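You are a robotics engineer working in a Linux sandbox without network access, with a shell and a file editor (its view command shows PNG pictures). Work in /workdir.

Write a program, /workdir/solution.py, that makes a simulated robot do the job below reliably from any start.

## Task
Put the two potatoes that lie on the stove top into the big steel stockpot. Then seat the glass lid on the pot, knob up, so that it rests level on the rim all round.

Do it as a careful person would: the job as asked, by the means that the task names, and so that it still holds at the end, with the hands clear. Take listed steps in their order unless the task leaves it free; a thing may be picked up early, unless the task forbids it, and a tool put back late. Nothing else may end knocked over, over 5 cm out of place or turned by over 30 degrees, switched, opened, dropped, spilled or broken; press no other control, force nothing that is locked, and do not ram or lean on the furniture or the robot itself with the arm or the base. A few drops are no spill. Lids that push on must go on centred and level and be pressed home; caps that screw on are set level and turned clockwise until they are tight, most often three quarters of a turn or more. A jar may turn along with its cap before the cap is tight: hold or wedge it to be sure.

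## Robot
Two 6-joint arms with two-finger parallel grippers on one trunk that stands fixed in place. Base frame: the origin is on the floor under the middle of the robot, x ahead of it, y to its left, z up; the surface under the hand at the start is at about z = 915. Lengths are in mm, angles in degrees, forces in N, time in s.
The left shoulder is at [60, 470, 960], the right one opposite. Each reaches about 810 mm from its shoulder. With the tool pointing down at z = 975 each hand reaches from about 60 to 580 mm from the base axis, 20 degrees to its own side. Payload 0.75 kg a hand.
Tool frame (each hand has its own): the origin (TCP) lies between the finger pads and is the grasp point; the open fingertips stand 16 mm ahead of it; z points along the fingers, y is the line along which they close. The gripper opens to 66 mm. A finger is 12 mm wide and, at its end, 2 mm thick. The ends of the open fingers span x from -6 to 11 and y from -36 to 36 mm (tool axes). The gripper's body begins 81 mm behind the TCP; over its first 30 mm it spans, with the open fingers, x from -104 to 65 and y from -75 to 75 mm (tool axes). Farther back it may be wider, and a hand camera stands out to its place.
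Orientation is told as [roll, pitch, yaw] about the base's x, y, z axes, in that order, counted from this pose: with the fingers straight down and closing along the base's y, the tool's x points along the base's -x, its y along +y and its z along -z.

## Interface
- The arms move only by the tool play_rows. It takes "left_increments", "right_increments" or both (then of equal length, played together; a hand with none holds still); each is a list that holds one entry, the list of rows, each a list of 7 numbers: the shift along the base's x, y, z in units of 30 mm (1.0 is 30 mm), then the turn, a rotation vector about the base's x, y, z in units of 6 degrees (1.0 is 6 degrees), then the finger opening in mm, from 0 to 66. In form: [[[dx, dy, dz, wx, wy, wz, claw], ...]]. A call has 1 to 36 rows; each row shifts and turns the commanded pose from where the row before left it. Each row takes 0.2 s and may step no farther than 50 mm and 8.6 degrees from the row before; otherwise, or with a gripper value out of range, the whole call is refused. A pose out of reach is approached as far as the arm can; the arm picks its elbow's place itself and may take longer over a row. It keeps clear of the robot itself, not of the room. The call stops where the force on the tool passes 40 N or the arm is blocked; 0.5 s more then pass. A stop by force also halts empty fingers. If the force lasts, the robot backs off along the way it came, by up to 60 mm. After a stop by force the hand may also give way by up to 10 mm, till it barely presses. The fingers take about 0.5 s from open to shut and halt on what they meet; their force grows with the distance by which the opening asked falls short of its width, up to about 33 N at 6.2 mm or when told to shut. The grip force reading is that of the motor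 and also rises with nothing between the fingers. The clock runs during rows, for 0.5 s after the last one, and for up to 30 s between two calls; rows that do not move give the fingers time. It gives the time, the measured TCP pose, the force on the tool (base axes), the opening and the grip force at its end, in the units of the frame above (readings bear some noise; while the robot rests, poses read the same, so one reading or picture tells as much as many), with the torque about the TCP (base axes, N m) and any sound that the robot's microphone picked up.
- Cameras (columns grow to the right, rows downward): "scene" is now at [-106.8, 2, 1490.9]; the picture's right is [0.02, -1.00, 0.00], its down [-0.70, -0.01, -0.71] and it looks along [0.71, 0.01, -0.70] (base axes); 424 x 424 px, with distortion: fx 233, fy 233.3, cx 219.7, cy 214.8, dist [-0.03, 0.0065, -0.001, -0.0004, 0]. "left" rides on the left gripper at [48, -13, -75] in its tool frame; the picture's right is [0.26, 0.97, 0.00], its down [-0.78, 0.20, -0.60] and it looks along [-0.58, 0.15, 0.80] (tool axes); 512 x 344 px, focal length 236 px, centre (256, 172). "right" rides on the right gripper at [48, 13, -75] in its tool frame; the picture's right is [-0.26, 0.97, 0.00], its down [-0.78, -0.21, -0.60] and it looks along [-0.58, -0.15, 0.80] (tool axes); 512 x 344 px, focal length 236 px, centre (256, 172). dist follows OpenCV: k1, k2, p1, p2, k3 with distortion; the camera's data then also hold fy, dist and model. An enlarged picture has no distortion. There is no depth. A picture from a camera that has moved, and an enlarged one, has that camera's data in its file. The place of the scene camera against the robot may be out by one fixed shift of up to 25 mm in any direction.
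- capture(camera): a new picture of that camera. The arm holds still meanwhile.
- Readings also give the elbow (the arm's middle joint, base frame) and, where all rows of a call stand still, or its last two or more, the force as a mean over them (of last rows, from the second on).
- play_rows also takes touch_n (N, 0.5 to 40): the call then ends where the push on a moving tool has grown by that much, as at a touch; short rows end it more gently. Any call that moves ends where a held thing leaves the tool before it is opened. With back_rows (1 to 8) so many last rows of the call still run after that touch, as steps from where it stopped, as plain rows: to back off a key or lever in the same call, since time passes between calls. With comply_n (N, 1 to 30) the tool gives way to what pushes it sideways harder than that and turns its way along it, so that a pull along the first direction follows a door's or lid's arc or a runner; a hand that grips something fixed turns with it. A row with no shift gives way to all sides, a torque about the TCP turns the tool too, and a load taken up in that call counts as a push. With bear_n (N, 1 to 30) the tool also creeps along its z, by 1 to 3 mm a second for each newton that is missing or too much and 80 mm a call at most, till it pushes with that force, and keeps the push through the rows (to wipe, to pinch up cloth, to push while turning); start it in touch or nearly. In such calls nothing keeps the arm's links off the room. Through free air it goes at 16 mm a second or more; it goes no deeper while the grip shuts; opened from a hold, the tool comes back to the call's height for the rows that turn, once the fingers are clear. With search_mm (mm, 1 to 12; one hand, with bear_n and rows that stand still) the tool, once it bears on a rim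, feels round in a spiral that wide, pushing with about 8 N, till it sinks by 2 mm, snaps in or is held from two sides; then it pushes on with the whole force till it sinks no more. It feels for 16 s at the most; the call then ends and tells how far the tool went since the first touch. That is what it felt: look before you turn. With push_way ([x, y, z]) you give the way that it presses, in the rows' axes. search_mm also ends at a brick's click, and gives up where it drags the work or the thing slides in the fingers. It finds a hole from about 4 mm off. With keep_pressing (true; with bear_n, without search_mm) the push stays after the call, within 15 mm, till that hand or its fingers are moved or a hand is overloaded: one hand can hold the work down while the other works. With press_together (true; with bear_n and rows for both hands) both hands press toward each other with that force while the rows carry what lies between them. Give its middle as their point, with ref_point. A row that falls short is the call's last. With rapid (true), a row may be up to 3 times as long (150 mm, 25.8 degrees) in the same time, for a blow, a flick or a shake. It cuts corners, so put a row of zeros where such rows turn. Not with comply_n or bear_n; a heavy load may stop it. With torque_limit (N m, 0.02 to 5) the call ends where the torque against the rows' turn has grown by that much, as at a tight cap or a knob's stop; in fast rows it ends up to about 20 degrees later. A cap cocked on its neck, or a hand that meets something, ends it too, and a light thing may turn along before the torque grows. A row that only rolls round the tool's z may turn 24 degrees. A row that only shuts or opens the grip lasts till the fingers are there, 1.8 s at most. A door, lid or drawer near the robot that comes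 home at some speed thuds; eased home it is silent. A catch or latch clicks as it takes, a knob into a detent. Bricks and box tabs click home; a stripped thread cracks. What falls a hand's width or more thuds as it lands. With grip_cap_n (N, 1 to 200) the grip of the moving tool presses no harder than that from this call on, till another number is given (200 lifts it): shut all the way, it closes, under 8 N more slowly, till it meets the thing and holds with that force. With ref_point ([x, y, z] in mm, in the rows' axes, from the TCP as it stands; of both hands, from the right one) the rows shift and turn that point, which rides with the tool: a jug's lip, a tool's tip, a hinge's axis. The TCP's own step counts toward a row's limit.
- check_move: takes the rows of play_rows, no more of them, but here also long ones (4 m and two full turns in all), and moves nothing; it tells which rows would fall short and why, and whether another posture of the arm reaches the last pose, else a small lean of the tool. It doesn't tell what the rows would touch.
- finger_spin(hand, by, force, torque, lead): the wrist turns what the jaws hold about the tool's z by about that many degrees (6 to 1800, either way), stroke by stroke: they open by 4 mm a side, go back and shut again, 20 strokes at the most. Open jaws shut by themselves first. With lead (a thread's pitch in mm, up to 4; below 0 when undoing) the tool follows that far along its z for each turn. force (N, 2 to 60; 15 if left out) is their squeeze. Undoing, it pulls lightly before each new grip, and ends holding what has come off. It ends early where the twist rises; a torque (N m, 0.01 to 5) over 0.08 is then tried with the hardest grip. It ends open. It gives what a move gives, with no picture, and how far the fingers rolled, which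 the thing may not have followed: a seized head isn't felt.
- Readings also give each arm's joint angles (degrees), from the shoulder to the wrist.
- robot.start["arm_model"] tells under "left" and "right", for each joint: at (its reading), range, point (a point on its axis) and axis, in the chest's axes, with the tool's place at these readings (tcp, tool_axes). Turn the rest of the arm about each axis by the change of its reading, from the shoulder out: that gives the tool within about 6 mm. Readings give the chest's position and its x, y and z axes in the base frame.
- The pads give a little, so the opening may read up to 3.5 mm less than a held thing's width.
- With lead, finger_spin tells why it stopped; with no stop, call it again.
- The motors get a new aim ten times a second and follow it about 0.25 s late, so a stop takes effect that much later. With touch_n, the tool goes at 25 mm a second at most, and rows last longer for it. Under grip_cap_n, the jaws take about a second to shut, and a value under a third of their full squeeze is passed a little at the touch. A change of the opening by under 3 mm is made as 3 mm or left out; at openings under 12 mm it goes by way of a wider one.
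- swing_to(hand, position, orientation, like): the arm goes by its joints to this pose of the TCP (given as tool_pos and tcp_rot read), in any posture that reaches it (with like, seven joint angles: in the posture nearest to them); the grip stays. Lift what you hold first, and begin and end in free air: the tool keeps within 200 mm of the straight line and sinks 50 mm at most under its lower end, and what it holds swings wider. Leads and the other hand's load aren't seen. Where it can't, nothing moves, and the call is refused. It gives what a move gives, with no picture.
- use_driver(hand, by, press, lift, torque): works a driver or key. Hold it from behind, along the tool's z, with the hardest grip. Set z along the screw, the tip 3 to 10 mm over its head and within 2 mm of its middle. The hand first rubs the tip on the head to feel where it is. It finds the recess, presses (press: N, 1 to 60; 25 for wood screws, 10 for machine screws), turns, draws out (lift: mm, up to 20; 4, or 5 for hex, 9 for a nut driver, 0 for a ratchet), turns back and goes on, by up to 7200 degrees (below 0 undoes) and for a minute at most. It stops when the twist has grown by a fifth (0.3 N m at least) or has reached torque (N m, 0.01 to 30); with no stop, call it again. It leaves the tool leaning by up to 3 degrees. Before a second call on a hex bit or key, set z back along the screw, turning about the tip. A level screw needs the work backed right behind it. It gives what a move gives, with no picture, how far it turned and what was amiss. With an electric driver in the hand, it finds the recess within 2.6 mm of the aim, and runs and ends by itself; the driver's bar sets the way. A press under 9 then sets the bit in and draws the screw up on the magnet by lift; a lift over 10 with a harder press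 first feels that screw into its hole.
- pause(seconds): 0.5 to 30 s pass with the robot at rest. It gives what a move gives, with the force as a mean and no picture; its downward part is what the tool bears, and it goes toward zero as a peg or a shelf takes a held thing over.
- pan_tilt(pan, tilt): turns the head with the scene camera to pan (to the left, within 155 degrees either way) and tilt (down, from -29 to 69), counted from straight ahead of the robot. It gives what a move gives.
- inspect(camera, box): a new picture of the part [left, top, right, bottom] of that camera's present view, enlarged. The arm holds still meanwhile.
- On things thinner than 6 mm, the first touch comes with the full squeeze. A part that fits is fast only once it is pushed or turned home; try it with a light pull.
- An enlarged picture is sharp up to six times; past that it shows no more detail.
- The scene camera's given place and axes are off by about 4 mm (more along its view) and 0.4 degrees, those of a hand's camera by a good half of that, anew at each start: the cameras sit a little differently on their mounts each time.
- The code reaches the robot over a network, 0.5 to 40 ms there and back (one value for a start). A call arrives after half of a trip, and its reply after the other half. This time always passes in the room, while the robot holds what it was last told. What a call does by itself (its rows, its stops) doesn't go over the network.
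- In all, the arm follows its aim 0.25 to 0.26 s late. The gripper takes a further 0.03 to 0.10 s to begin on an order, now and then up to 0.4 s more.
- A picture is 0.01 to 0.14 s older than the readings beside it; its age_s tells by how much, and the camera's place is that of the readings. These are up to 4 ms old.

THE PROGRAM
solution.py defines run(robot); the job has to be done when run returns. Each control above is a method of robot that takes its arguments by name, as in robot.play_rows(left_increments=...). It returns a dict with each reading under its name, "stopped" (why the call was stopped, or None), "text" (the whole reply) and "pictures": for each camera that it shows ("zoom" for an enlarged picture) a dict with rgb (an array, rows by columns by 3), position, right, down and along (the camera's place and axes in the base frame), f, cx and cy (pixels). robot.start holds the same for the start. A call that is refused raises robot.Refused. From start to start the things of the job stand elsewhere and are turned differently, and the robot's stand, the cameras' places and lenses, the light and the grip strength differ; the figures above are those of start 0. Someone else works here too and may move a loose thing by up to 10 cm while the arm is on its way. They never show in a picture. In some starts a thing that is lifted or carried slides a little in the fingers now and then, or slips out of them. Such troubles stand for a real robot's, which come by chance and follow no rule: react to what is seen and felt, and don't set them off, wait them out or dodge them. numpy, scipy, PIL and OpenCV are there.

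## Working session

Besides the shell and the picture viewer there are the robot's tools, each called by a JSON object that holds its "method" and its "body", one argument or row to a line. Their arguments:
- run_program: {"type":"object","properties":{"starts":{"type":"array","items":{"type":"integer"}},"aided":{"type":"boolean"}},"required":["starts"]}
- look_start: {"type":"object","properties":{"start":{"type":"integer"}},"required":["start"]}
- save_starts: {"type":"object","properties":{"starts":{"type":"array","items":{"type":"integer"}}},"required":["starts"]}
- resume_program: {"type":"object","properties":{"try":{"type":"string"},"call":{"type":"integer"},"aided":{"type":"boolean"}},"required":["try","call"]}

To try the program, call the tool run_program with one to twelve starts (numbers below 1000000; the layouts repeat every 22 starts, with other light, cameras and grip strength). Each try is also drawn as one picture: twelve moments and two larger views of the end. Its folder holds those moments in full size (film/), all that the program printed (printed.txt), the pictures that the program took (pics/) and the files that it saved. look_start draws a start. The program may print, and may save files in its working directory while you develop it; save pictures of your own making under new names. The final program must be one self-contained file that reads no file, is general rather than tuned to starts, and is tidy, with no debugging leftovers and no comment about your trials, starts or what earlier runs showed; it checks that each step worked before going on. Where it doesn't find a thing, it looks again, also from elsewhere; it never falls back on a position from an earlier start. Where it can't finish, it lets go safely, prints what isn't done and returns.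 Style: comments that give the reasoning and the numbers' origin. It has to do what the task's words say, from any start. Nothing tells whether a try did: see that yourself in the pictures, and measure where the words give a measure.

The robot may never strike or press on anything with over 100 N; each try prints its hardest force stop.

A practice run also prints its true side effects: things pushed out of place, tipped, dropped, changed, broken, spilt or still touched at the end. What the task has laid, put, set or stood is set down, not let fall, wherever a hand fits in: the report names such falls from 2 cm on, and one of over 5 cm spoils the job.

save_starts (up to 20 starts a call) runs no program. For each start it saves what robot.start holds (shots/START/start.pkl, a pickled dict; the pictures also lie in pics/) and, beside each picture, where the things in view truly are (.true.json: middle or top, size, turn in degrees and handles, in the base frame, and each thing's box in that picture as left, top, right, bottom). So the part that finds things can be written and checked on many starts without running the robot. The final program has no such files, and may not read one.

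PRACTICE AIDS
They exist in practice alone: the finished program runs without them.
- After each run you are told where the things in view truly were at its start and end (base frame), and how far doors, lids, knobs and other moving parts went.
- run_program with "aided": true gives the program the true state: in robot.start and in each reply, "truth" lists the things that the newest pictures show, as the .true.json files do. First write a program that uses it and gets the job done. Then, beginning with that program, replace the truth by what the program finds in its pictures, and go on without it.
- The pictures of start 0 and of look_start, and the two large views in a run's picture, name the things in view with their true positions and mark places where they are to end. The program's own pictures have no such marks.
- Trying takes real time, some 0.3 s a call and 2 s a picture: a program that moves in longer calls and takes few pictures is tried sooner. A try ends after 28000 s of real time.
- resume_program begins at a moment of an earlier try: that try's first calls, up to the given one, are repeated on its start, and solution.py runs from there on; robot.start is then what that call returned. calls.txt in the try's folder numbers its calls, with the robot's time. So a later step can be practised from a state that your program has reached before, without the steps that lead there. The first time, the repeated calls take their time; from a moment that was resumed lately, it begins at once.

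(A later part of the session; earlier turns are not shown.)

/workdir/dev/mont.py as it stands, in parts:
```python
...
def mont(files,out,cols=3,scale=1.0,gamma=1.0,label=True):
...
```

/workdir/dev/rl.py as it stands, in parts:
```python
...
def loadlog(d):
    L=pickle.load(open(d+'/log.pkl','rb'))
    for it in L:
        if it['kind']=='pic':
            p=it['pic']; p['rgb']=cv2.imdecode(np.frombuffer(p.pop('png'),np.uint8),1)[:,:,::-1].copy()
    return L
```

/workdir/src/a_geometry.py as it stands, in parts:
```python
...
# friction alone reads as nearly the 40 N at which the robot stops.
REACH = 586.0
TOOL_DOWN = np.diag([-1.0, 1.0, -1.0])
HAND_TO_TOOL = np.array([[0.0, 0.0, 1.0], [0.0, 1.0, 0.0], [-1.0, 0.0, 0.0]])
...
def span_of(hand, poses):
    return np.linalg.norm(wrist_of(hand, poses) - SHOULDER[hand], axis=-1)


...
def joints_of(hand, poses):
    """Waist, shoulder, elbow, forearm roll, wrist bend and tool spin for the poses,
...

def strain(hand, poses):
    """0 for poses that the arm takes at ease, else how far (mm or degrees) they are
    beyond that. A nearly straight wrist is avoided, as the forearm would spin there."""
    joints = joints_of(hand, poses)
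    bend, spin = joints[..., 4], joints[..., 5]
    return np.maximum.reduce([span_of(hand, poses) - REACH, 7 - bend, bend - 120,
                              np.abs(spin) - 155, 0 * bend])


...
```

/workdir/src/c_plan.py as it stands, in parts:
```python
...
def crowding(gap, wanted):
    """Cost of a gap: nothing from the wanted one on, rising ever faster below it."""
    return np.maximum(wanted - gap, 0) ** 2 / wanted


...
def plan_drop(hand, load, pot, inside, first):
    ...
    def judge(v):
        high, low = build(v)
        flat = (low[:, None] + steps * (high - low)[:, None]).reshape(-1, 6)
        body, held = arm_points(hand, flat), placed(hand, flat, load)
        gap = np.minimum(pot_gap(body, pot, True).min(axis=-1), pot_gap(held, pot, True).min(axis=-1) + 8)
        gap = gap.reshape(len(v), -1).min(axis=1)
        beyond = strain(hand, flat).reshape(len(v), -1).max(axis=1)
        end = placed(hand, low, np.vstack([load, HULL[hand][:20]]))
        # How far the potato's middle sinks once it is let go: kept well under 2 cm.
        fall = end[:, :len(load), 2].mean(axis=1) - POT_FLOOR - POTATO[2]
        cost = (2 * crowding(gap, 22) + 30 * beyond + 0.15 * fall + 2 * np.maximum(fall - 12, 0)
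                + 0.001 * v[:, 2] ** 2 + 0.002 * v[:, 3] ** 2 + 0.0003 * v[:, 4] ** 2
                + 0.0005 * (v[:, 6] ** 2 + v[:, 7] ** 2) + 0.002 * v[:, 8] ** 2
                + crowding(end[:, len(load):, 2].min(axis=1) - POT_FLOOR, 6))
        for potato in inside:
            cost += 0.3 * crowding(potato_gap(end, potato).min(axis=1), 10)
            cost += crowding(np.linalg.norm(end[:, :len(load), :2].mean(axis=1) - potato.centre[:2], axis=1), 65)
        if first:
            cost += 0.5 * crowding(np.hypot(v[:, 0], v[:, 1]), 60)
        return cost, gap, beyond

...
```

```bash
cd /workdir && cat src/d_motion.py dev/aided.py dev/logtail.py dev/rl.py dev/ov.py dev/mont.py dev/tplan.py
```

```text
# -------------------------------------------------------------------- motion
PARK = {"left": np.array([250.0, 430.0, 1170.0, 0, 0, 0]),
        "right": np.array([250.0, -400.0, 1170.0, 0, 0, 0])}


def friction_lead(hand, points):
    """By how much each joint's command must lead for it to slide, [toward smaller,
    toward larger] angles, as measured in free air. The shoulder's friction grows with
    the weight it lifts, so with the hand's distance: 3 degrees, or 35 mm, at full reach."""
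    radius = np.linalg.norm(points[..., :2] - SHOULDER[hand][:2], axis=-1)
    lead = np.tile([[-0.1, 0.0, -0.9, 0.0, -0.2, 0.0], [0.1, 0.0, 0.2, 0.0, 0.3, 0.0]], (len(points), 1, 1))
    lead[:, 0, 1] = -0.005 * np.maximum(radius - 120, 0)
    return lead


class Arm:
    """One arm. Its joints stick until their command leads them by a degree or so, so
    each is told its wanted angle plus that lead, which is learnt anew at every move."""

    def __init__(self, robot, hand):
        self.robot, self.hand = robot, hand
        self.reading = robot.start
        self.claw = OPEN
        self.aim_at(self.pose)

    def aim_at(self, pose):
        """Take note of a command that was set by other means than rows."""
        self.aim = joints_of(self.hand, pose)
        self.learnt = np.zeros((2, 6))

    @property
    def point(self):
        return np.array(self.reading[f"{self.hand}_tool_pos"])

    @property
    def axes(self):
        return euler("xyz", *self.reading[f"{self.hand}_tcp_rot"]) @ TOOL_DOWN

    @property
    def pose(self):
        return pose_of(self.hand, self.point, self.axes)

    @property
    def joints(self):
        angles = np.delete(self.reading[f"{self.hand}_joint angles"], 2)
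        return angles * ([-1, 1, 1, -1, 1, -1] if self.hand == "left" else 1)

    @property
    def opening(self):
        return self.reading[f"{self.hand}_opening"]

    def park(self):
        """Swing out of the head camera's way. The command is then known exactly."""
        pose = PARK[self.hand]
        angles = Rotation.from_matrix(tool_axes(self.hand, pose) @ TOOL_DOWN).as_euler("xyz", degrees=True)
        self.reading = self.robot.swing_to(hand=self.hand, position=pose[:3].tolist(),
                                           orientation=angles.tolist(),
                                           like=self.reading[f"{self.hand}_joint angles"])
        self.aim_at(self.pose if self.reading["stopped"] else pose)

    def play(self, aims):
        """Command these joint angles, one set a row. False if the robot stopped."""
        points, axes = tool_at(self.hand, np.vstack([self.aim, aims]))
        turns = Rotation.from_matrix(axes[1:] @ np.swapaxes(axes[:-1], 1, 2)).as_rotvec(degrees=True)
        rows = []
        for shift, twist in zip(np.diff(points, axis=0), turns):
            parts = int(max(np.linalg.norm(shift) / 45, np.linalg.norm(twist) / 8)) + 1
            rows += [[*(shift / 30 / parts).tolist(), *(twist / 6 / parts).tolist(), self.claw]] * parts
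        for first in range(0, len(rows), 36):
            self.reading = self.robot.play_rows(**{f"{self.hand}_increments": [rows[first:first + 36]]})
            if self.reading["stopped"]:
                self.aim_at(self.pose)
                return False
        self.aim = aims[-1]
        return True

    def move(self, pose, step=22.0):
        """Go to the pose once, setting off and arriving gently. step: mean mm a row."""
        start, before = self.pose, self.joints
        change = pose - start
        swing = abs(azimuth(self.hand, pose) - azimuth(self.hand, start)) + np.linalg.norm(change[3:])
        count = int(np.ceil(max(np.linalg.norm(change[:3]) / step, swing / 4.0, 1)))
        ease = (1 - np.cos(np.pi * np.arange(1, count + 1) / count)) / 2
        path = start + ease[:, None] * change
        wanted, friction = joints_of(self.hand, path), friction_lead(self.hand, path[:, :3])

        each = np.arange(6)
        aim, at, way = self.aim.copy(), before.copy(), np.full(6, -1)
        aims = []
        for angles, lead in zip(wanted, friction):
            going = np.abs(angles - at) > 0.09      # less is within the readings' grain
            way[going] = (angles > at)[going]
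            at[going] = angles[going]
            aim = np.where(going, angles + (lead + self.learnt)[way, each], aim)
            aims.append(aim)
        if not self.play(np.array(aims)):
            return False

        # A joint that is still stuck gets a little more than it misses.
        asked = way >= 0
        stuck = np.abs(self.joints - before) < 0.12
        learnt = self.aim - self.joints - friction[-1, way, each] + 0.1 * stuck * (2 * way - 1)
        self.learnt[way[asked], each[asked]] = np.clip(learnt, -3, 3)[asked]
        return True

    def reach(self, pose, within=2.0, step=22.0, tries=6):
        """Move until the TCP reads within so many mm of the pose; False if it doesn't."""
        for _ in range(tries):
            if self.move(pose, step) and np.linalg.norm(pose[:3] - self.point) <= within:
                return True
        return False

    def grip(self, opening):
        self.claw = opening
        self.play(np.array([self.aim] * 2))

def project(c,P):
    d=np.array(P)-c['position']; z=d@c['along']
    return np.array([c['cx']+c['f']*(d@c['right'])/z,c['cy']+c['f']*(d@c['down'])/z])
def run(robot):
    scene=robot.start['pictures']['scene']; L,R=Arm(robot,'left'),Arm(robot,'right'); T={}
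    def upd(r):
        T['pot']=[Pot(np.array([*t['centre'][:2],RIM]),t['yaw']) for t in r['truth'] if t['name']=='stockpot'] or T.get('pot')
        T['lid']=[t for t in r['truth'] if t['name']=='stockpot lid'] or T.get('lid')
        T['ps']=[Potato(np.array(t['centre']),t['yaw']) for t in r['truth'] if t['name']=='potato']
    def zoom(tag,P,mm):
        robot.tag=tag; u=project(scene,P); w=mm*scene['f']/((np.array(P)-scene['position'])@scene['along'])
        r=robot.inspect(camera='scene',box=[int(u[0]-w),int(u[1]-w),int(u[0]+w),int(u[1]+w)]); upd(r)
    def cap(tag,h):
        robot.tag=tag; upd(robot.capture(camera=h))
    parkR=np.array([250,-430,1160,0,0,0.]); parkL=np.array([250,450,1160,0,0,0.])
    R.park(); L.park()
    zoom('survey',[480,-20,940],500)
    pot=T['pot'][0]; zoom('pot',pot.centre-[0,0,30],165); lid=T['lid'][0]; zoom('lid',np.array(lid['centre']),140)
    ins=[]
    for k in range(2):
        pot=T['pot'][0]
        ps=sorted([p for p in T['ps'] if flat_distance(p.centre,pot.centre)>100],key=lambda p:p.centre[0])
        if not ps: break
        q=ps[0]; pl=plan_pick('right',q,pot,ps[1:]); over,grasp=pl
        R.reach(over,4); cap('potato_far','right')
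        q2=min(T['ps'],key=lambda p:flat_distance(p.centre,q.centre))
        if flat_distance(q2.centre,q.centre)>3:
            print('potato moved',q.centre,q2.centre); q=q2; over,grasp=plan_pick('right',q,pot,ps[1:]); R.reach(over,4); cap('potato_far','right')
        for f in(.4,.2):
            R.reach(grasp+f*(over-grasp),2,step=15); cap('potato_near','right')
        print('grasp',R.reach(grasp,2,step=8),R.pose-grasp); cap('potato_at','right')
        R.grip(SHUT); print('opening',R.opening); cap('potato_shut','right')
        A=tool_axes('right',R.pose); load=(q.centre+q.skin()-R.point)@A
        R.reach(over,5,step=15); cap('potato_held','right')
        pot=T['pot'][0]
        hi,lo=plan_drop('right',load,pot,ins,k==0)
        print('high',R.reach(hi,2,step=18),R.pose-hi); cap('pot_high','right'); zoom('pot_high',pot.centre,165)
        for f in(.66,.33,0):
            ok=R.reach(lo+f*(hi-lo),2.5,step=10,tries=3); print('down',ok,R.pose-(lo+f*(hi-lo)),R.reading['right_ft_force'])
        zoom('pot_low',pot.centre,165); cap('pot_low','right')
        print('pot',T['pot'][0].centre-pot.centre,'held err',[p.centre-placed('right',R.pose,load).mean(0) for p in T['ps'] if flat_distance(p.centre,pot.centre)<100])
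        R.grip(OPEN)
        for f in(.33,.66,1): R.reach(lo+f*(hi-lo),4,step=12,tries=2)
        cap('pot_after','right')
        look=np.r_[pot.centre-heading(azimuth('right',pot.centre))*150+[0,0,80],0,0,0]
        while strain('right',look)>0: look[3]+=2
        R.reach(look,5); cap('pot_look','right'); print('look',look)
        ins=[p for p in T['ps'] if flat_distance(p.centre,pot.centre)<100]; print('inside',[(p.centre-pot.centre,p.yaw) for p in ins])
        R.move(parkR); zoom('survey',[480,-20,940],500)
    pot=T['pot'][0]; zoom('pot',pot.centre-[0,0,30],165)
    def carry(arm):
        h=arm.hand; lid=T['lid'][0]; K=np.array(lid['handles'][0]); pot=T['pot'][0]
        goal=np.r_[pot.centre+[0,0,KNOB_UP+20],35,0,0]; g=np.r_[K,35,0,0]
        while strain(h,goal)>0 and goal[3]<58 and joints_of(h,g)[4]>8: goal[3]+=1; g[3]+=1
        z=tool_axes(h,g)[:,2]; g=shifted(h,g,-3*z); print('lean',g[3],'bend',joints_of(h,g)[4])
        arm.reach(shifted(h,g,-z*110+[0,0,20]),4); cap('knob_far',h)
        for d in(70,35): arm.reach(shifted(h,g,-z*d),2,step=12); cap('knob_near',h)
        print('knob',arm.reach(g,1.5,step=8),arm.pose-g); cap('knob_at',h)
        arm.grip(SHUT); print('opening',arm.opening); cap('knob_shut',h)
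        p=arm.pose; p[3:]=g[3:]
        if K[2]<1000:
            p[2]+=25; arm.reach(p,6,step=10)
            away=unit((K-pot.centre)*[1,1,0]); p[:3]+=away*max(0,275-flat_distance(K,pot.centre)); arm.reach(p,6,step=10)
        p[2]=goal[2]+10; arm.reach(p,6,step=15)
        out=heading(azimuth(h,goal)); short=0
        while strain(h,goal)>0: goal[:3]-=out; short+=1
        print('short',short)
        arm.reach(goal+[0,0,10,0,0,0],4,step=15); zoom('lid_hover',pot.centre,165); cap('lid_hover',h)
        for i in range(2):
            lid=T['lid'][0]; e=pot.centre-short*out-lid['centre']; e[2]=0; print('lid',lid['centre'],lid['tilt'],'tcp',arm.point)
            p=arm.pose; p[3:]=g[3:]; p[:3]+=e; p[2]=RIM+KNOB_UP+(14 if i==0 else 6); print(arm.reach(p,1.5,step=6),arm.pose-p); zoom('lid_hover',pot.centre,165)
        for i in range(6):
            p[2]-=3; arm.move(p); print('lower',arm.point,arm.reading[h+'_ft_force'],arm.pose[3])
        zoom('lid_down',pot.centre,165)
        arm.grip(OPEN); z=tool_axes(h,arm.pose)[:,2]; p=arm.pose; p[3:]=g[3:]; arm.reach(shifted(h,p,-z*70),6,step=10,tries=2)
        arm.move(parkL if h=='left' else parkR); zoom('lid_on',pot.centre,165); print('END lid',np.array(T['lid'][0]['centre'])-T['pot'][0].centre,T['lid'][0]['tilt'])
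        return short
    if carry(L)>3: carry(R)


# ===== dev logging =====
import pickle as _pk, time as _tm
class _Log:
    def __init__(s,r): s._r=r; s.start=r.start; s.Refused=r.Refused; s.items=[]; s.tag=''; s.last=r.start; s._pics(r.start,'start',{})
    def _pics(s,r,name,kw):
        for k,p in (r.get('pictures') or {}).items():
            q={a:b for a,b in p.items() if a!='rgb'}; q['png']=cv2.imencode('.png',p['rgb'][:,:,::-1])[1].tobytes()
            s.items.append(dict(kind='pic',tag=s.tag,cam=kw.get('camera',k),zoom=k=='zoom',pic=q,truth=r.get('truth'),read={a:b for a,b in s.last.items() if a not in('pictures','text','truth','arm_model')}))
    def __getattr__(s,name):
        f=getattr(s._r,name)
        def g(**kw):
            r=f(**kw)
            if 'left_tool_pos' in r:
                s.last=r; s.items.append(dict(kind=name,tag=s.tag,kw=kw,read={a:b for a,b in r.items() if a not in('pictures','text','truth')}))
                if r['stopped']: print('   [stopped]',r['time'],r['stopped'])
                if 'sound' in r['text']: print('   [sound]',r['time'],[l for l in r['text'].split('\n') if 'sound' in l])
            s._pics(r,name,kw); return r
        return g
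_run=run
def run(robot):
    np.set_printoptions(precision=1,suppress=True,linewidth=200)
    L=_Log(robot)
    try: _run(L)
    finally: _pk.dump(L.items,open('log.pkl','wb'))
import pickle,sys,glob,cv2,numpy as np
def loadlog(d):
    L=pickle.load(open(d+'/log.pkl','rb'))
    for it in L:
        if it['kind']=='pic':
            p=it['pic']; p['rgb']=cv2.imdecode(np.frombuffer(p.pop('png'),np.uint8),1)[:,:,::-1].copy()
    return L
import json,cv2,numpy as np
def load(p):
    c=json.load(open(p+'.json')); c={k:(np.array(v) if isinstance(v,list) else v) for k,v in c.items()}
    c['rgb']=cv2.imread(p+'.png')[:,:,::-1].copy(); return c
def proj(c,P):
    d=np.atleast_2d(P)-c['position']; z=d@c['along']; x=d@c['right']/z; y=d@c['down']/z
    if 'dist' in c:
        k1,k2,p1,p2,k3=c['dist']; r2=x*x+y*y; g=1+k1*r2+k2*r2**2+k3*r2**3
        x,y=x*g+2*p1*x*y+p2*(r2+2*x*x),y*g+p1*(r2+2*y*y)+2*p2*x*y
    return np.stack([c['cx']+c['f']*x,c['cy']+c.get('fy',c['f'])*y],1)
def circ(C,r,n=90):
    a=np.linspace(0,2*np.pi,n,endpoint=False); return np.array(C)+np.stack([r*np.cos(a),r*np.sin(a),0*a],1)
def draw(im,c,P,col=(0,0,255),s=1):
    for u in proj(c,P):
        if np.all(np.abs(u)<3000): cv2.circle(im,tuple(np.round((u+0.0)*s).astype(int)),0,col,-1)
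import sys,cv2,numpy as np
def mont(files,out,cols=3,scale=1.0,gamma=1.0,label=True):
    ims=[cv2.imread(f) if isinstance(f,str) else f for f in files]
    ims=[cv2.resize(i,None,fx=scale,fy=scale,interpolation=cv2.INTER_AREA if scale<1 else cv2.INTER_CUBIC) for i in ims]
    H=max(i.shape[0] for i in ims);W=max(i.shape[1] for i in ims)
    rows=(len(ims)+cols-1)//cols
    M=np.zeros((rows*H,cols*W,3),np.uint8)
    for k,i in enumerate(ims):
        if gamma!=1: i=(255*(i/255.)**gamma).astype(np.uint8)
        i=np.ascontiguousarray(i)
        if label and isinstance(files[k],str): cv2.putText(i,files[k].split('/')[-1][:-4],(4,14),0,.45,(0,255,255),1)
        M[k//cols*H:k//cols*H+i.shape[0],k%cols*W:k%cols*W+i.shape[1]]=i
    cv2.imwrite(out,M)
if __name__=='__main__':
    mont(sys.argv[4:],'/workdir/dev/v.png',int(sys.argv[1]),float(sys.argv[2]),float(sys.argv[3]))
import json,time,sys
exec(open('src/a_geometry.py').read()); exec(open('src/c_plan.py').read())
np.set_printoptions(precision=0,suppress=True,linewidth=200)
h='right'
def gaps(a,b,pot,hollow):
    P=a+np.linspace(0,1,20)[:,None]*(b-a); return pot_gap(arm_points(h,P),pot,hollow).min(), span_of(h,P).max()
for i in range(22):
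    T=json.load(open(f'shots/{i}/pics/000_scene.true.json'))['things']
    p=[t for t in T if t['name']=='stockpot'][0]; pot=Pot(np.array([*p['centre'][:2],RIM]),p['yaw'])
    ps=[Potato(np.array([*t['centre'][:2],POTATO_Z]),t['yaw']) for t in T if t['name']=='potato']
    ins=[]; t0=time.time()
    for k,q in enumerate(ps):
        pl=plan_pick(h,q,pot,ps[k+1:])
        if pl is None: print(i,'NO PICK'); continue
        o,g=pl; A=tool_axes(h,g); load=(q.centre+q.skin()-g[:3])@A
        d=plan_drop(h,load,pot,ins,k==0)
        if d is None: print(i,'NO DROP'); continue
        hi,lo=d; sk=placed(h,lo,load); c=sk.mean(0); ax=tool_axes(h,lo)@A.T@heading(q.yaw)
        sep=flat_distance(c,ins[0].centre) if ins else 0; pg=potato_gap(sk,ins[0]).min() if ins else 0
        ins.append(Potato(np.array([c[0],c[1],POT_FLOOR+25]),np.degrees(np.arctan2(ax[1],ax[0]))))
        print(i,'pick',g[2:],'gap %.0f span %.0f'%gaps(o,g,pot,False),'| drop',lo-np.r_[pot.centre[:2],0,0,0,0],hi-lo,'gap %.0f span %.0f'%gaps(hi,lo,pot,True),'fall %.0f sep %.0f pg %.0f'%(c[2]-POT_FLOOR-25.5,sep,pg),'%.1fs'%(time.time()-t0))
```

```bash
cd /workdir && python - <<'E'
import re
s=open('src/a_geometry.py').read()
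s=s.replace('''def strain(hand, poses):
    """0 for poses that the arm takes at ease, else how far (mm or degrees) they are
    beyond that. A nearly straight wrist is avoided, as the forearm would spin there."""
    joints = joints_of(hand, poses)
    bend, spin = joints[..., 4], joints[..., 5]
    return np.maximum.reduce([span_of(hand, poses) - REACH, 7 - bend, bend - 120,''','''def strain(hand, poses, reach=REACH):
    """0 for poses that the arm takes at ease, else how far (mm or degrees) they are
    beyond that. A nearly straight wrist is avoided, as the forearm would spin there."""
    joints = joints_of(hand, poses)
    bend, spin = joints[..., 4], joints[..., 5]
    return np.maximum.reduce([span_of(hand, poses) - reach, 7 - bend, bend - 120,''')
s=s.replace("REACH = 586.0\n","REACH, FULL_REACH = 586.0, 597.0\n")
open('src/a_geometry.py','w').write(s)
s=open('src/c_plan.py').read()
s=s.replace('''        beyond = strain(hand, flat).reshape(len(v), -1).max(axis=1)
        end =''','''        beyond = strain(hand, flat, FULL_REACH).reshape(len(v), -1).max(axis=1)
        stretch = np.maximum(span_of(hand, flat) - REACH, 0).reshape(len(v), -1).max(axis=1)
        end =''')
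s=s.replace("cost = (2 * crowding(gap, 22) + 30 * beyond + 0.15 * fall + 2 * np.maximum(fall - 12, 0)","cost = (3 * crowding(gap, 22) + 30 * beyond + 0.8 * stretch + 0.15 * fall + 2 * np.maximum(fall - 13, 0)")
open('src/c_plan.py','w').write(s)
E
python dev/tplan.py
```

```text
0 pick [943.   4.   3.  37.] gap 92 span 581 | drop [ 33.  35. 952.  31.  -1.  -0.] [ -4.  -2. 146.   5.   0.   0.] gap 22 span 576 fall 4 sep 0 pg 0 0.7s
0 pick [943.  15.  -2.  -8.] gap 32 span 458 | drop [ 24. -22. 960.   8. -21.  -2.] [-11.   3. 133.  14.   0.   0.] gap 18 span 580 fall 12 sep 60 pg -6 1.3s
1 pick [945.  16.  20.  62.] gap 69 span 583 | drop [ 43.  24. 961.  49.  -5.  18.] [ -4.  -3. 136.  13.   0.   0.] gap 10 span 597 fall 12 sep 0 pg 0 0.7s
1 pick [943.  14.  -4. -16.] gap 37 span 492 | drop [  5.  54. 960.  46.  17. -31.] [  6. -27. 136.  12.   0.   0.] gap 6 span 596 fall 12 sep 51 pg -7 1.3s
2 pick [944.  11.   1. -24.] gap 35 span 564 | drop [ 37.  28. 950.  30.  -4.   2.] [ -5.  -3. 146.   4.   0.   0.] gap 21 span 574 fall 1 sep 0 pg 0 0.7s
2 pick [943.  -0.   0. -22.] gap 81 span 476 | drop [-23.  47. 954.  14.  30.  80.] [ 17.  -4. 146.  13.   0.   0.] gap 20 span 585 fall 6 sep 66 pg 4 1.4s
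3 pick [943.  -0.   0.  52.] gap 98 span 523 | drop [ 39.  29. 959.  47.  -2.  20.] [  3.  -7. 141.  15.   0.   0.] gap 12 span 596 fall 12 sep 0 pg 0 0.7s
3 pick [943.  -0.   0.  15.] gap 92 span 491 | drop [  1.  56. 959.  45.  20. -28.] [  8. -32. 139.  13.   0.   0.] gap 6 span 596 fall 12 sep 48 pg -8 1.4s
4 pick [943.   3.   4.  49.] gap 95 span 580 | drop [ 32.  36. 952.  31.   0.   1.] [ -4.  -2. 146.   1.   0.   0.] gap 21 span 504 fall 4 sep 0 pg 0 0.7s
4 pick [943.   7.  13.  63.] gap 40 span 431 | drop [ 30. -35. 948.  -1. -29. -98.] [ -2.  11. 146.   1.   0.   0.] gap 21 span 564 fall -0 sep 74 pg 4 1.4s
5 pick [943.   4.  14.  73.] gap 32 span 551 | drop [ 36.  27. 947.  29.  -1.   8.] [ -7.  -4. 146.   3.   0.   0.] gap 21 span 571 fall -1 sep 0 pg 0 0.7s
5 pick [943.  -0.   0. -87.] gap 101 span 458 | drop [-15.  47. 954.  13.  29.  74.] [ -8. -19. 146.   9.   0.   0.] gap 19 span 576 fall 6 sep 57 pg -4 1.4s
6 pick [945.  24.   9.  33.] gap 82 span 576 | drop [ 43.  27. 960.  46.  -4.  23.] [  3. -17. 135.  12.   0.   0.] gap 16 span 595 fall 10 sep 0 pg 0 0.7s
6 pick [943.   3.  -4. -55.] gap 33 span 572 | drop [  6.  53. 960.  45.  16. -36.] [ 13.  -7. 137.  17.   0.   0.] gap 9 span 592 fall 13 sep 47 pg -11 1.3s
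7 pick [943.   9.   4.  26.] gap 63 span 571 | drop [ 42.  23. 950.  31.  -7.   0.] [-11.  -1. 146.  11.   0.   0.] gap 21 span 585 fall 2 sep 0 pg 0 0.7s
7 pick [943.  -0.   0. -44.] gap 66 span 530 | drop [-13.  42. 960.  23.  21. -28.] [ -7. -11. 134.  13.   0.   0.] gap 15 span 579 fall 12 sep 60 pg -2 1.4s
8 pick [944.  11.   1. -23.] gap 28 span 584 | drop [ 43.  20. 951.  33.  -7.   5.] [ -7.  -5. 146.  13.   0.   0.] gap 21 span 585 fall 2 sep 0 pg 0 0.7s
8 pick [943.  -0.   0. -31.] gap 125 span 499 | drop [ -3.  46. 961.  31.  28.  10.] [ 14.  -4. 138.  16.   0.   0.] gap 18 span 581 fall 13 sep 56 pg 0 1.3s
9 pick [943.  -0.   0. -82.] gap 102 span 557 | drop [ 37.  32. 953.  31.  -2.   1.] [ -6.  -2. 146.   6.   0.   0.] gap 21 span 573 fall 5 sep 0 pg 0 0.7s
9 pick [943.  -0.   0. -21.] gap 63 span 479 | drop [ 20. -22. 961.   7. -20.  -9.] [-10.   7. 132.  17.   0.   0.] gap 19 span 579 fall 13 sep 59 pg -6 1.4s
10 pick [943.  19.   7.  19.] gap 68 span 579 | drop [ 27.  40. 952.  38.   7. -12.] [-12.   3. 141.  17.   0.   0.] gap 19 span 582 fall 4 sep 0 pg 0 0.7s
10 pick [943.   2.   4.  61.] gap 55 span 577 | drop [ 44. -15. 960.  31. -21.  31.] [ -9.   4. 134.  13.   0.   0.] gap 14 span 587 fall 13 sep 59 pg -2 1.4s
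11 pick [943.   8.  -6. -37.] gap 42 span 577 | drop [ 29.  38. 950.  33.   4. -10.] [-11.  -2. 146.  13.   0.   0.] gap 21 span 581 fall 2 sep 0 pg 0 0.7s
11 pick [942.  19. -30. -58.] gap 28 span 475 | drop [ 41. -17. 960.  27. -22.  31.] [  2.   9. 136.  14.   0.   0.] gap 16 span 587 fall 12 sep 58 pg -1 1.3s
12 pick [943.   5.  19.  75.] gap 35 span 573 | drop [ 26.  41. 953.  39.   7. -13.] [-12.   2. 140.  13.   0.   0.] gap 19 span 584 fall 6 sep 0 pg 0 0.7s
12 pick [943.  -0.   0.  70.] gap 70 span 522 | drop [ 45.  -9. 959.  36. -17.  35.] [ -5.   4. 137.  14.   0.   0.] gap 14 span 583 fall 12 sep 55 pg -6 1.4s
13 pick [952.  17.  15. -23.] gap 12 span 582 | drop [ 25.  40. 958.  32.  10. -12.] [-19.  -5. 146.  12.   0.   0.] gap 21 span 584 fall 2 sep 0 pg 0 0.7s
13 pick [943.   5.  -1. -15.] gap 62 span 581 | drop [ 40. -17. 960.  30. -21.  30.] [  2.   5. 134.  12.   0.   0.] gap 17 span 586 fall 12 sep 61 pg -1 1.4s
14 pick [948.  22.   2. -22.] gap 33 span 574 | drop [ 41.  19. 951.  31.  -6.  12.] [ -7.  -6. 146.  12.   0.   0.] gap 21 span 586 fall -1 sep 0 pg 0 0.7s
14 pick [943.   1.  10.  84.] gap 39 span 560 | drop [ 10.  50. 952.  31.  23.  19.] [ -5. -10. 146.  17.   0.   0.] gap 20 span 577 fall 4 sep 47 pg -8 1.4s
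15 pick [945.  20.  -4. -26.] gap 38 span 586 | drop [ 37.  26. 949.  29.  -7.   3.] [ -5.  -5. 146.   9.   0.   0.] gap 21 span 580 fall -1 sep 0 pg 0 0.7s
15 pick [943.  -0.   0.  30.] gap 38 span 542 | drop [-17.  50. 954.  20.  28.  67.] [ 13. -10. 145.  15.   0.   0.] gap 20 span 586 fall 7 sep 62 pg 2 1.4s
16 pick [945.  18.  10.  45.] gap 36 span 572 | drop [ 27.  41. 953.  42.   8. -14.] [ -5.   3. 143.  17.   0.   0.] gap 19 span 584 fall 4 sep 0 pg 0 0.7s
16 pick [943.  11. -10. -43.] gap 38 span 514 | drop [ 51.  -5. 961.  39. -23.   4.] [-30. -11. 135.  10.   0.   0.] gap 12 span 585 fall 13 sep 54 pg 1 1.4s
17 pick [943.  -0.   0.  32.] gap 53 span 550 | drop [ 31.  37. 953.  31.  -2.   1.] [ -5.  -2. 146.   6.   0.   0.] gap 21 span 572 fall 5 sep 0 pg 0 0.7s
17 pick [943.  -0.   0.  39.] gap 52 span 477 | drop [ 25. -20. 961.   8. -22.  -6.] [  0.  11. 131.  15.   0.   0.] gap 19 span 586 fall 13 sep 60 pg -5 1.4s
18 pick [943.  14.  -6. -22.] gap 77 span 579 | drop [ 31.  33. 947.  29.  -1.   0.] [ -5.  -3. 146.   6.   0.   0.] gap 22 span 577 fall -1 sep 0 pg 0 0.7s
18 pick [943.  -0.   0.  63.] gap 66 span 508 | drop [ 24. -22. 961.   9. -21.  -2.] [ -3.   4. 131.  16.   0.   0.] gap 18 span 577 fall 13 sep 57 pg -7 1.3s
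19 pick [943.  -0.   0. -14.] gap 72 span 572 | drop [ 37.  34. 954.  32.  -2.  -2.] [ -9.  -4. 146.   4.   0.   0.] gap 22 span 571 fall 6 sep 0 pg 0 0.7s
19 pick [943.  -0.   0. -88.] gap 66 span 470 | drop [ 22. -23. 961.   7. -21.  -7.] [ -9.   7. 132.  16.   0.   0.] gap 19 span 575 fall 12 sep 61 pg -5 1.3s
20 pick [943.   7.  -7. -46.] gap 93 span 578 | drop [ 29.  36. 949.  29.  -1.   1.] [ -7.  -3. 146.   1.   0.   0.] gap 21 span 531 fall 1 sep 0 pg 0 0.6s
20 pick [943.  -0.   0. -21.] gap 45 span 468 | drop [-25.   7. 961.   2.  16.  15.] [  4.  -7. 132.   2.   0.   0.] gap 18 span 574 fall 13 sep 63 pg -3 1.3s
21 pick [945.  30.  41.  47.] gap 27 span 579 | drop [ 30.  36. 952.  31.  -1.   1.] [ -7.  -6. 146.   4.   0.   0.] gap 21 span 574 fall 1 sep 0 pg 0 0.8s
21 pick [943.   3.   6. -75.] gap 35 span 555 | drop [ 25. -21. 961.   9. -21.  -1.] [ -8.   4. 133.  15.   0.   0.] gap 18 span 579 fall 13 sep 59 pg -5 1.5s
```

```bash
cd /workdir && nproc && free -g && python -c "import cv2,scipy,numpy;print(cv2.__version__,scipy.__version__,numpy.__version__)" && python - <<'E'
import sys; sys.path.insert(0,'dev')
from rl import *
L=loadlog('runs/008_start3')
print([(i,it['tag'],it['cam']) for i,it in enumerate(L) if it['kind']=='pic'])
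E
```

```text
2
               total        used        free      shared  buff/cache   available
Mem:               3           0           3           0           0           3
Swap:              0           0           0
4.12.0 1.16.1 2.3.5
[(0, '', 'scene'), (1, '', 'right'), (2, '', 'left'), (4, 'survey', 'scene'), (5, 'pot', 'scene'), (6, 'lid', 'scene'), (9, 'potato_far', 'right'), (13, 'potato_near', 'right'), (18, 'potato_near', 'right'), (21, 'potato_at', 'right'), (23, 'potato_shut', 'right'), (26, 'potato_held', 'right'), (29, 'pot_high', 'right'), (30, 'pot_high', 'scene'), (39, 'pot_low', 'scene'), (40, 'pot_low', 'right'), (47, 'pot_after', 'right'), (50, 'pot_look', 'right'), (52, 'survey', 'scene'), (55, 'potato_far', 'right'), (58, 'potato_near', 'right'), (62, 'potato_near', 'right'), (65, 'potato_at', 'right'), (67, 'potato_shut', 'right'), (70, 'potato_held', 'right'), (76, 'pot_high', 'right'), (77, 'pot_high', 'scene'), (85, 'pot_low', 'scene'), (86, 'pot_low', 'right'), (94, 'pot_after', 'right'), (97, 'pot_look', 'right'), (99, 'survey', 'scene'), (100, 'pot', 'scene'), (102, 'knob_far', 'left'), (105, 'knob_near', 'left'), (109, 'knob_near', 'left'), (116, 'knob_at', 'left'), (118, 'knob_shut', 'left'), (131, 'lid_hover', 'scene'), (132, 'lid_hover', 'left'), (134, 'lid_hover', 'scene'), (141, 'lid_hover', 'scene'), (148, 'lid_down', 'scene'), (153, 'lid_on', 'scene'), (156, 'knob_far', 'right'), (163, 'knob_near', 'right'), (169, 'knob_near', 'right'), (176, 'knob_at', 'right'), (178, 'knob_shut', 'right'), (183, 'lid_hover', 'scene'), (184, 'lid_hover', 'right'), (191, 'lid_hover', 'scene'), (194, 'lid_hover', 'scene'), (201, 'lid_down', 'scene'), (206, 'lid_on', 'scene')]
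```

```bash
cd /workdir && cat src/a_geometry.py src/c_plan.py src/d_motion.py dev/aided.py dev/logtail.py > solution.py && python -c "import ast;ast.parse(open('solution.py').read())" && python - <<'E'
import sys; sys.path.insert(0,'dev')
from rl import *
from mont import mont
L=loadlog('runs/008_start3')
ims=[]
for i in (9,13,18,21,23,26,29,47,50,76,94,97):
    im=np.ascontiguousarray(L[i]['pic']['rgb'][:,:,::-1]); cv2.putText(im,f"{i} {L[i]['tag']}",(4,14),0,.5,(0,255,255),1); ims.append(im)
mont(ims,'dev/v.png',3,1.0)
E
```

```text
(no output)
```

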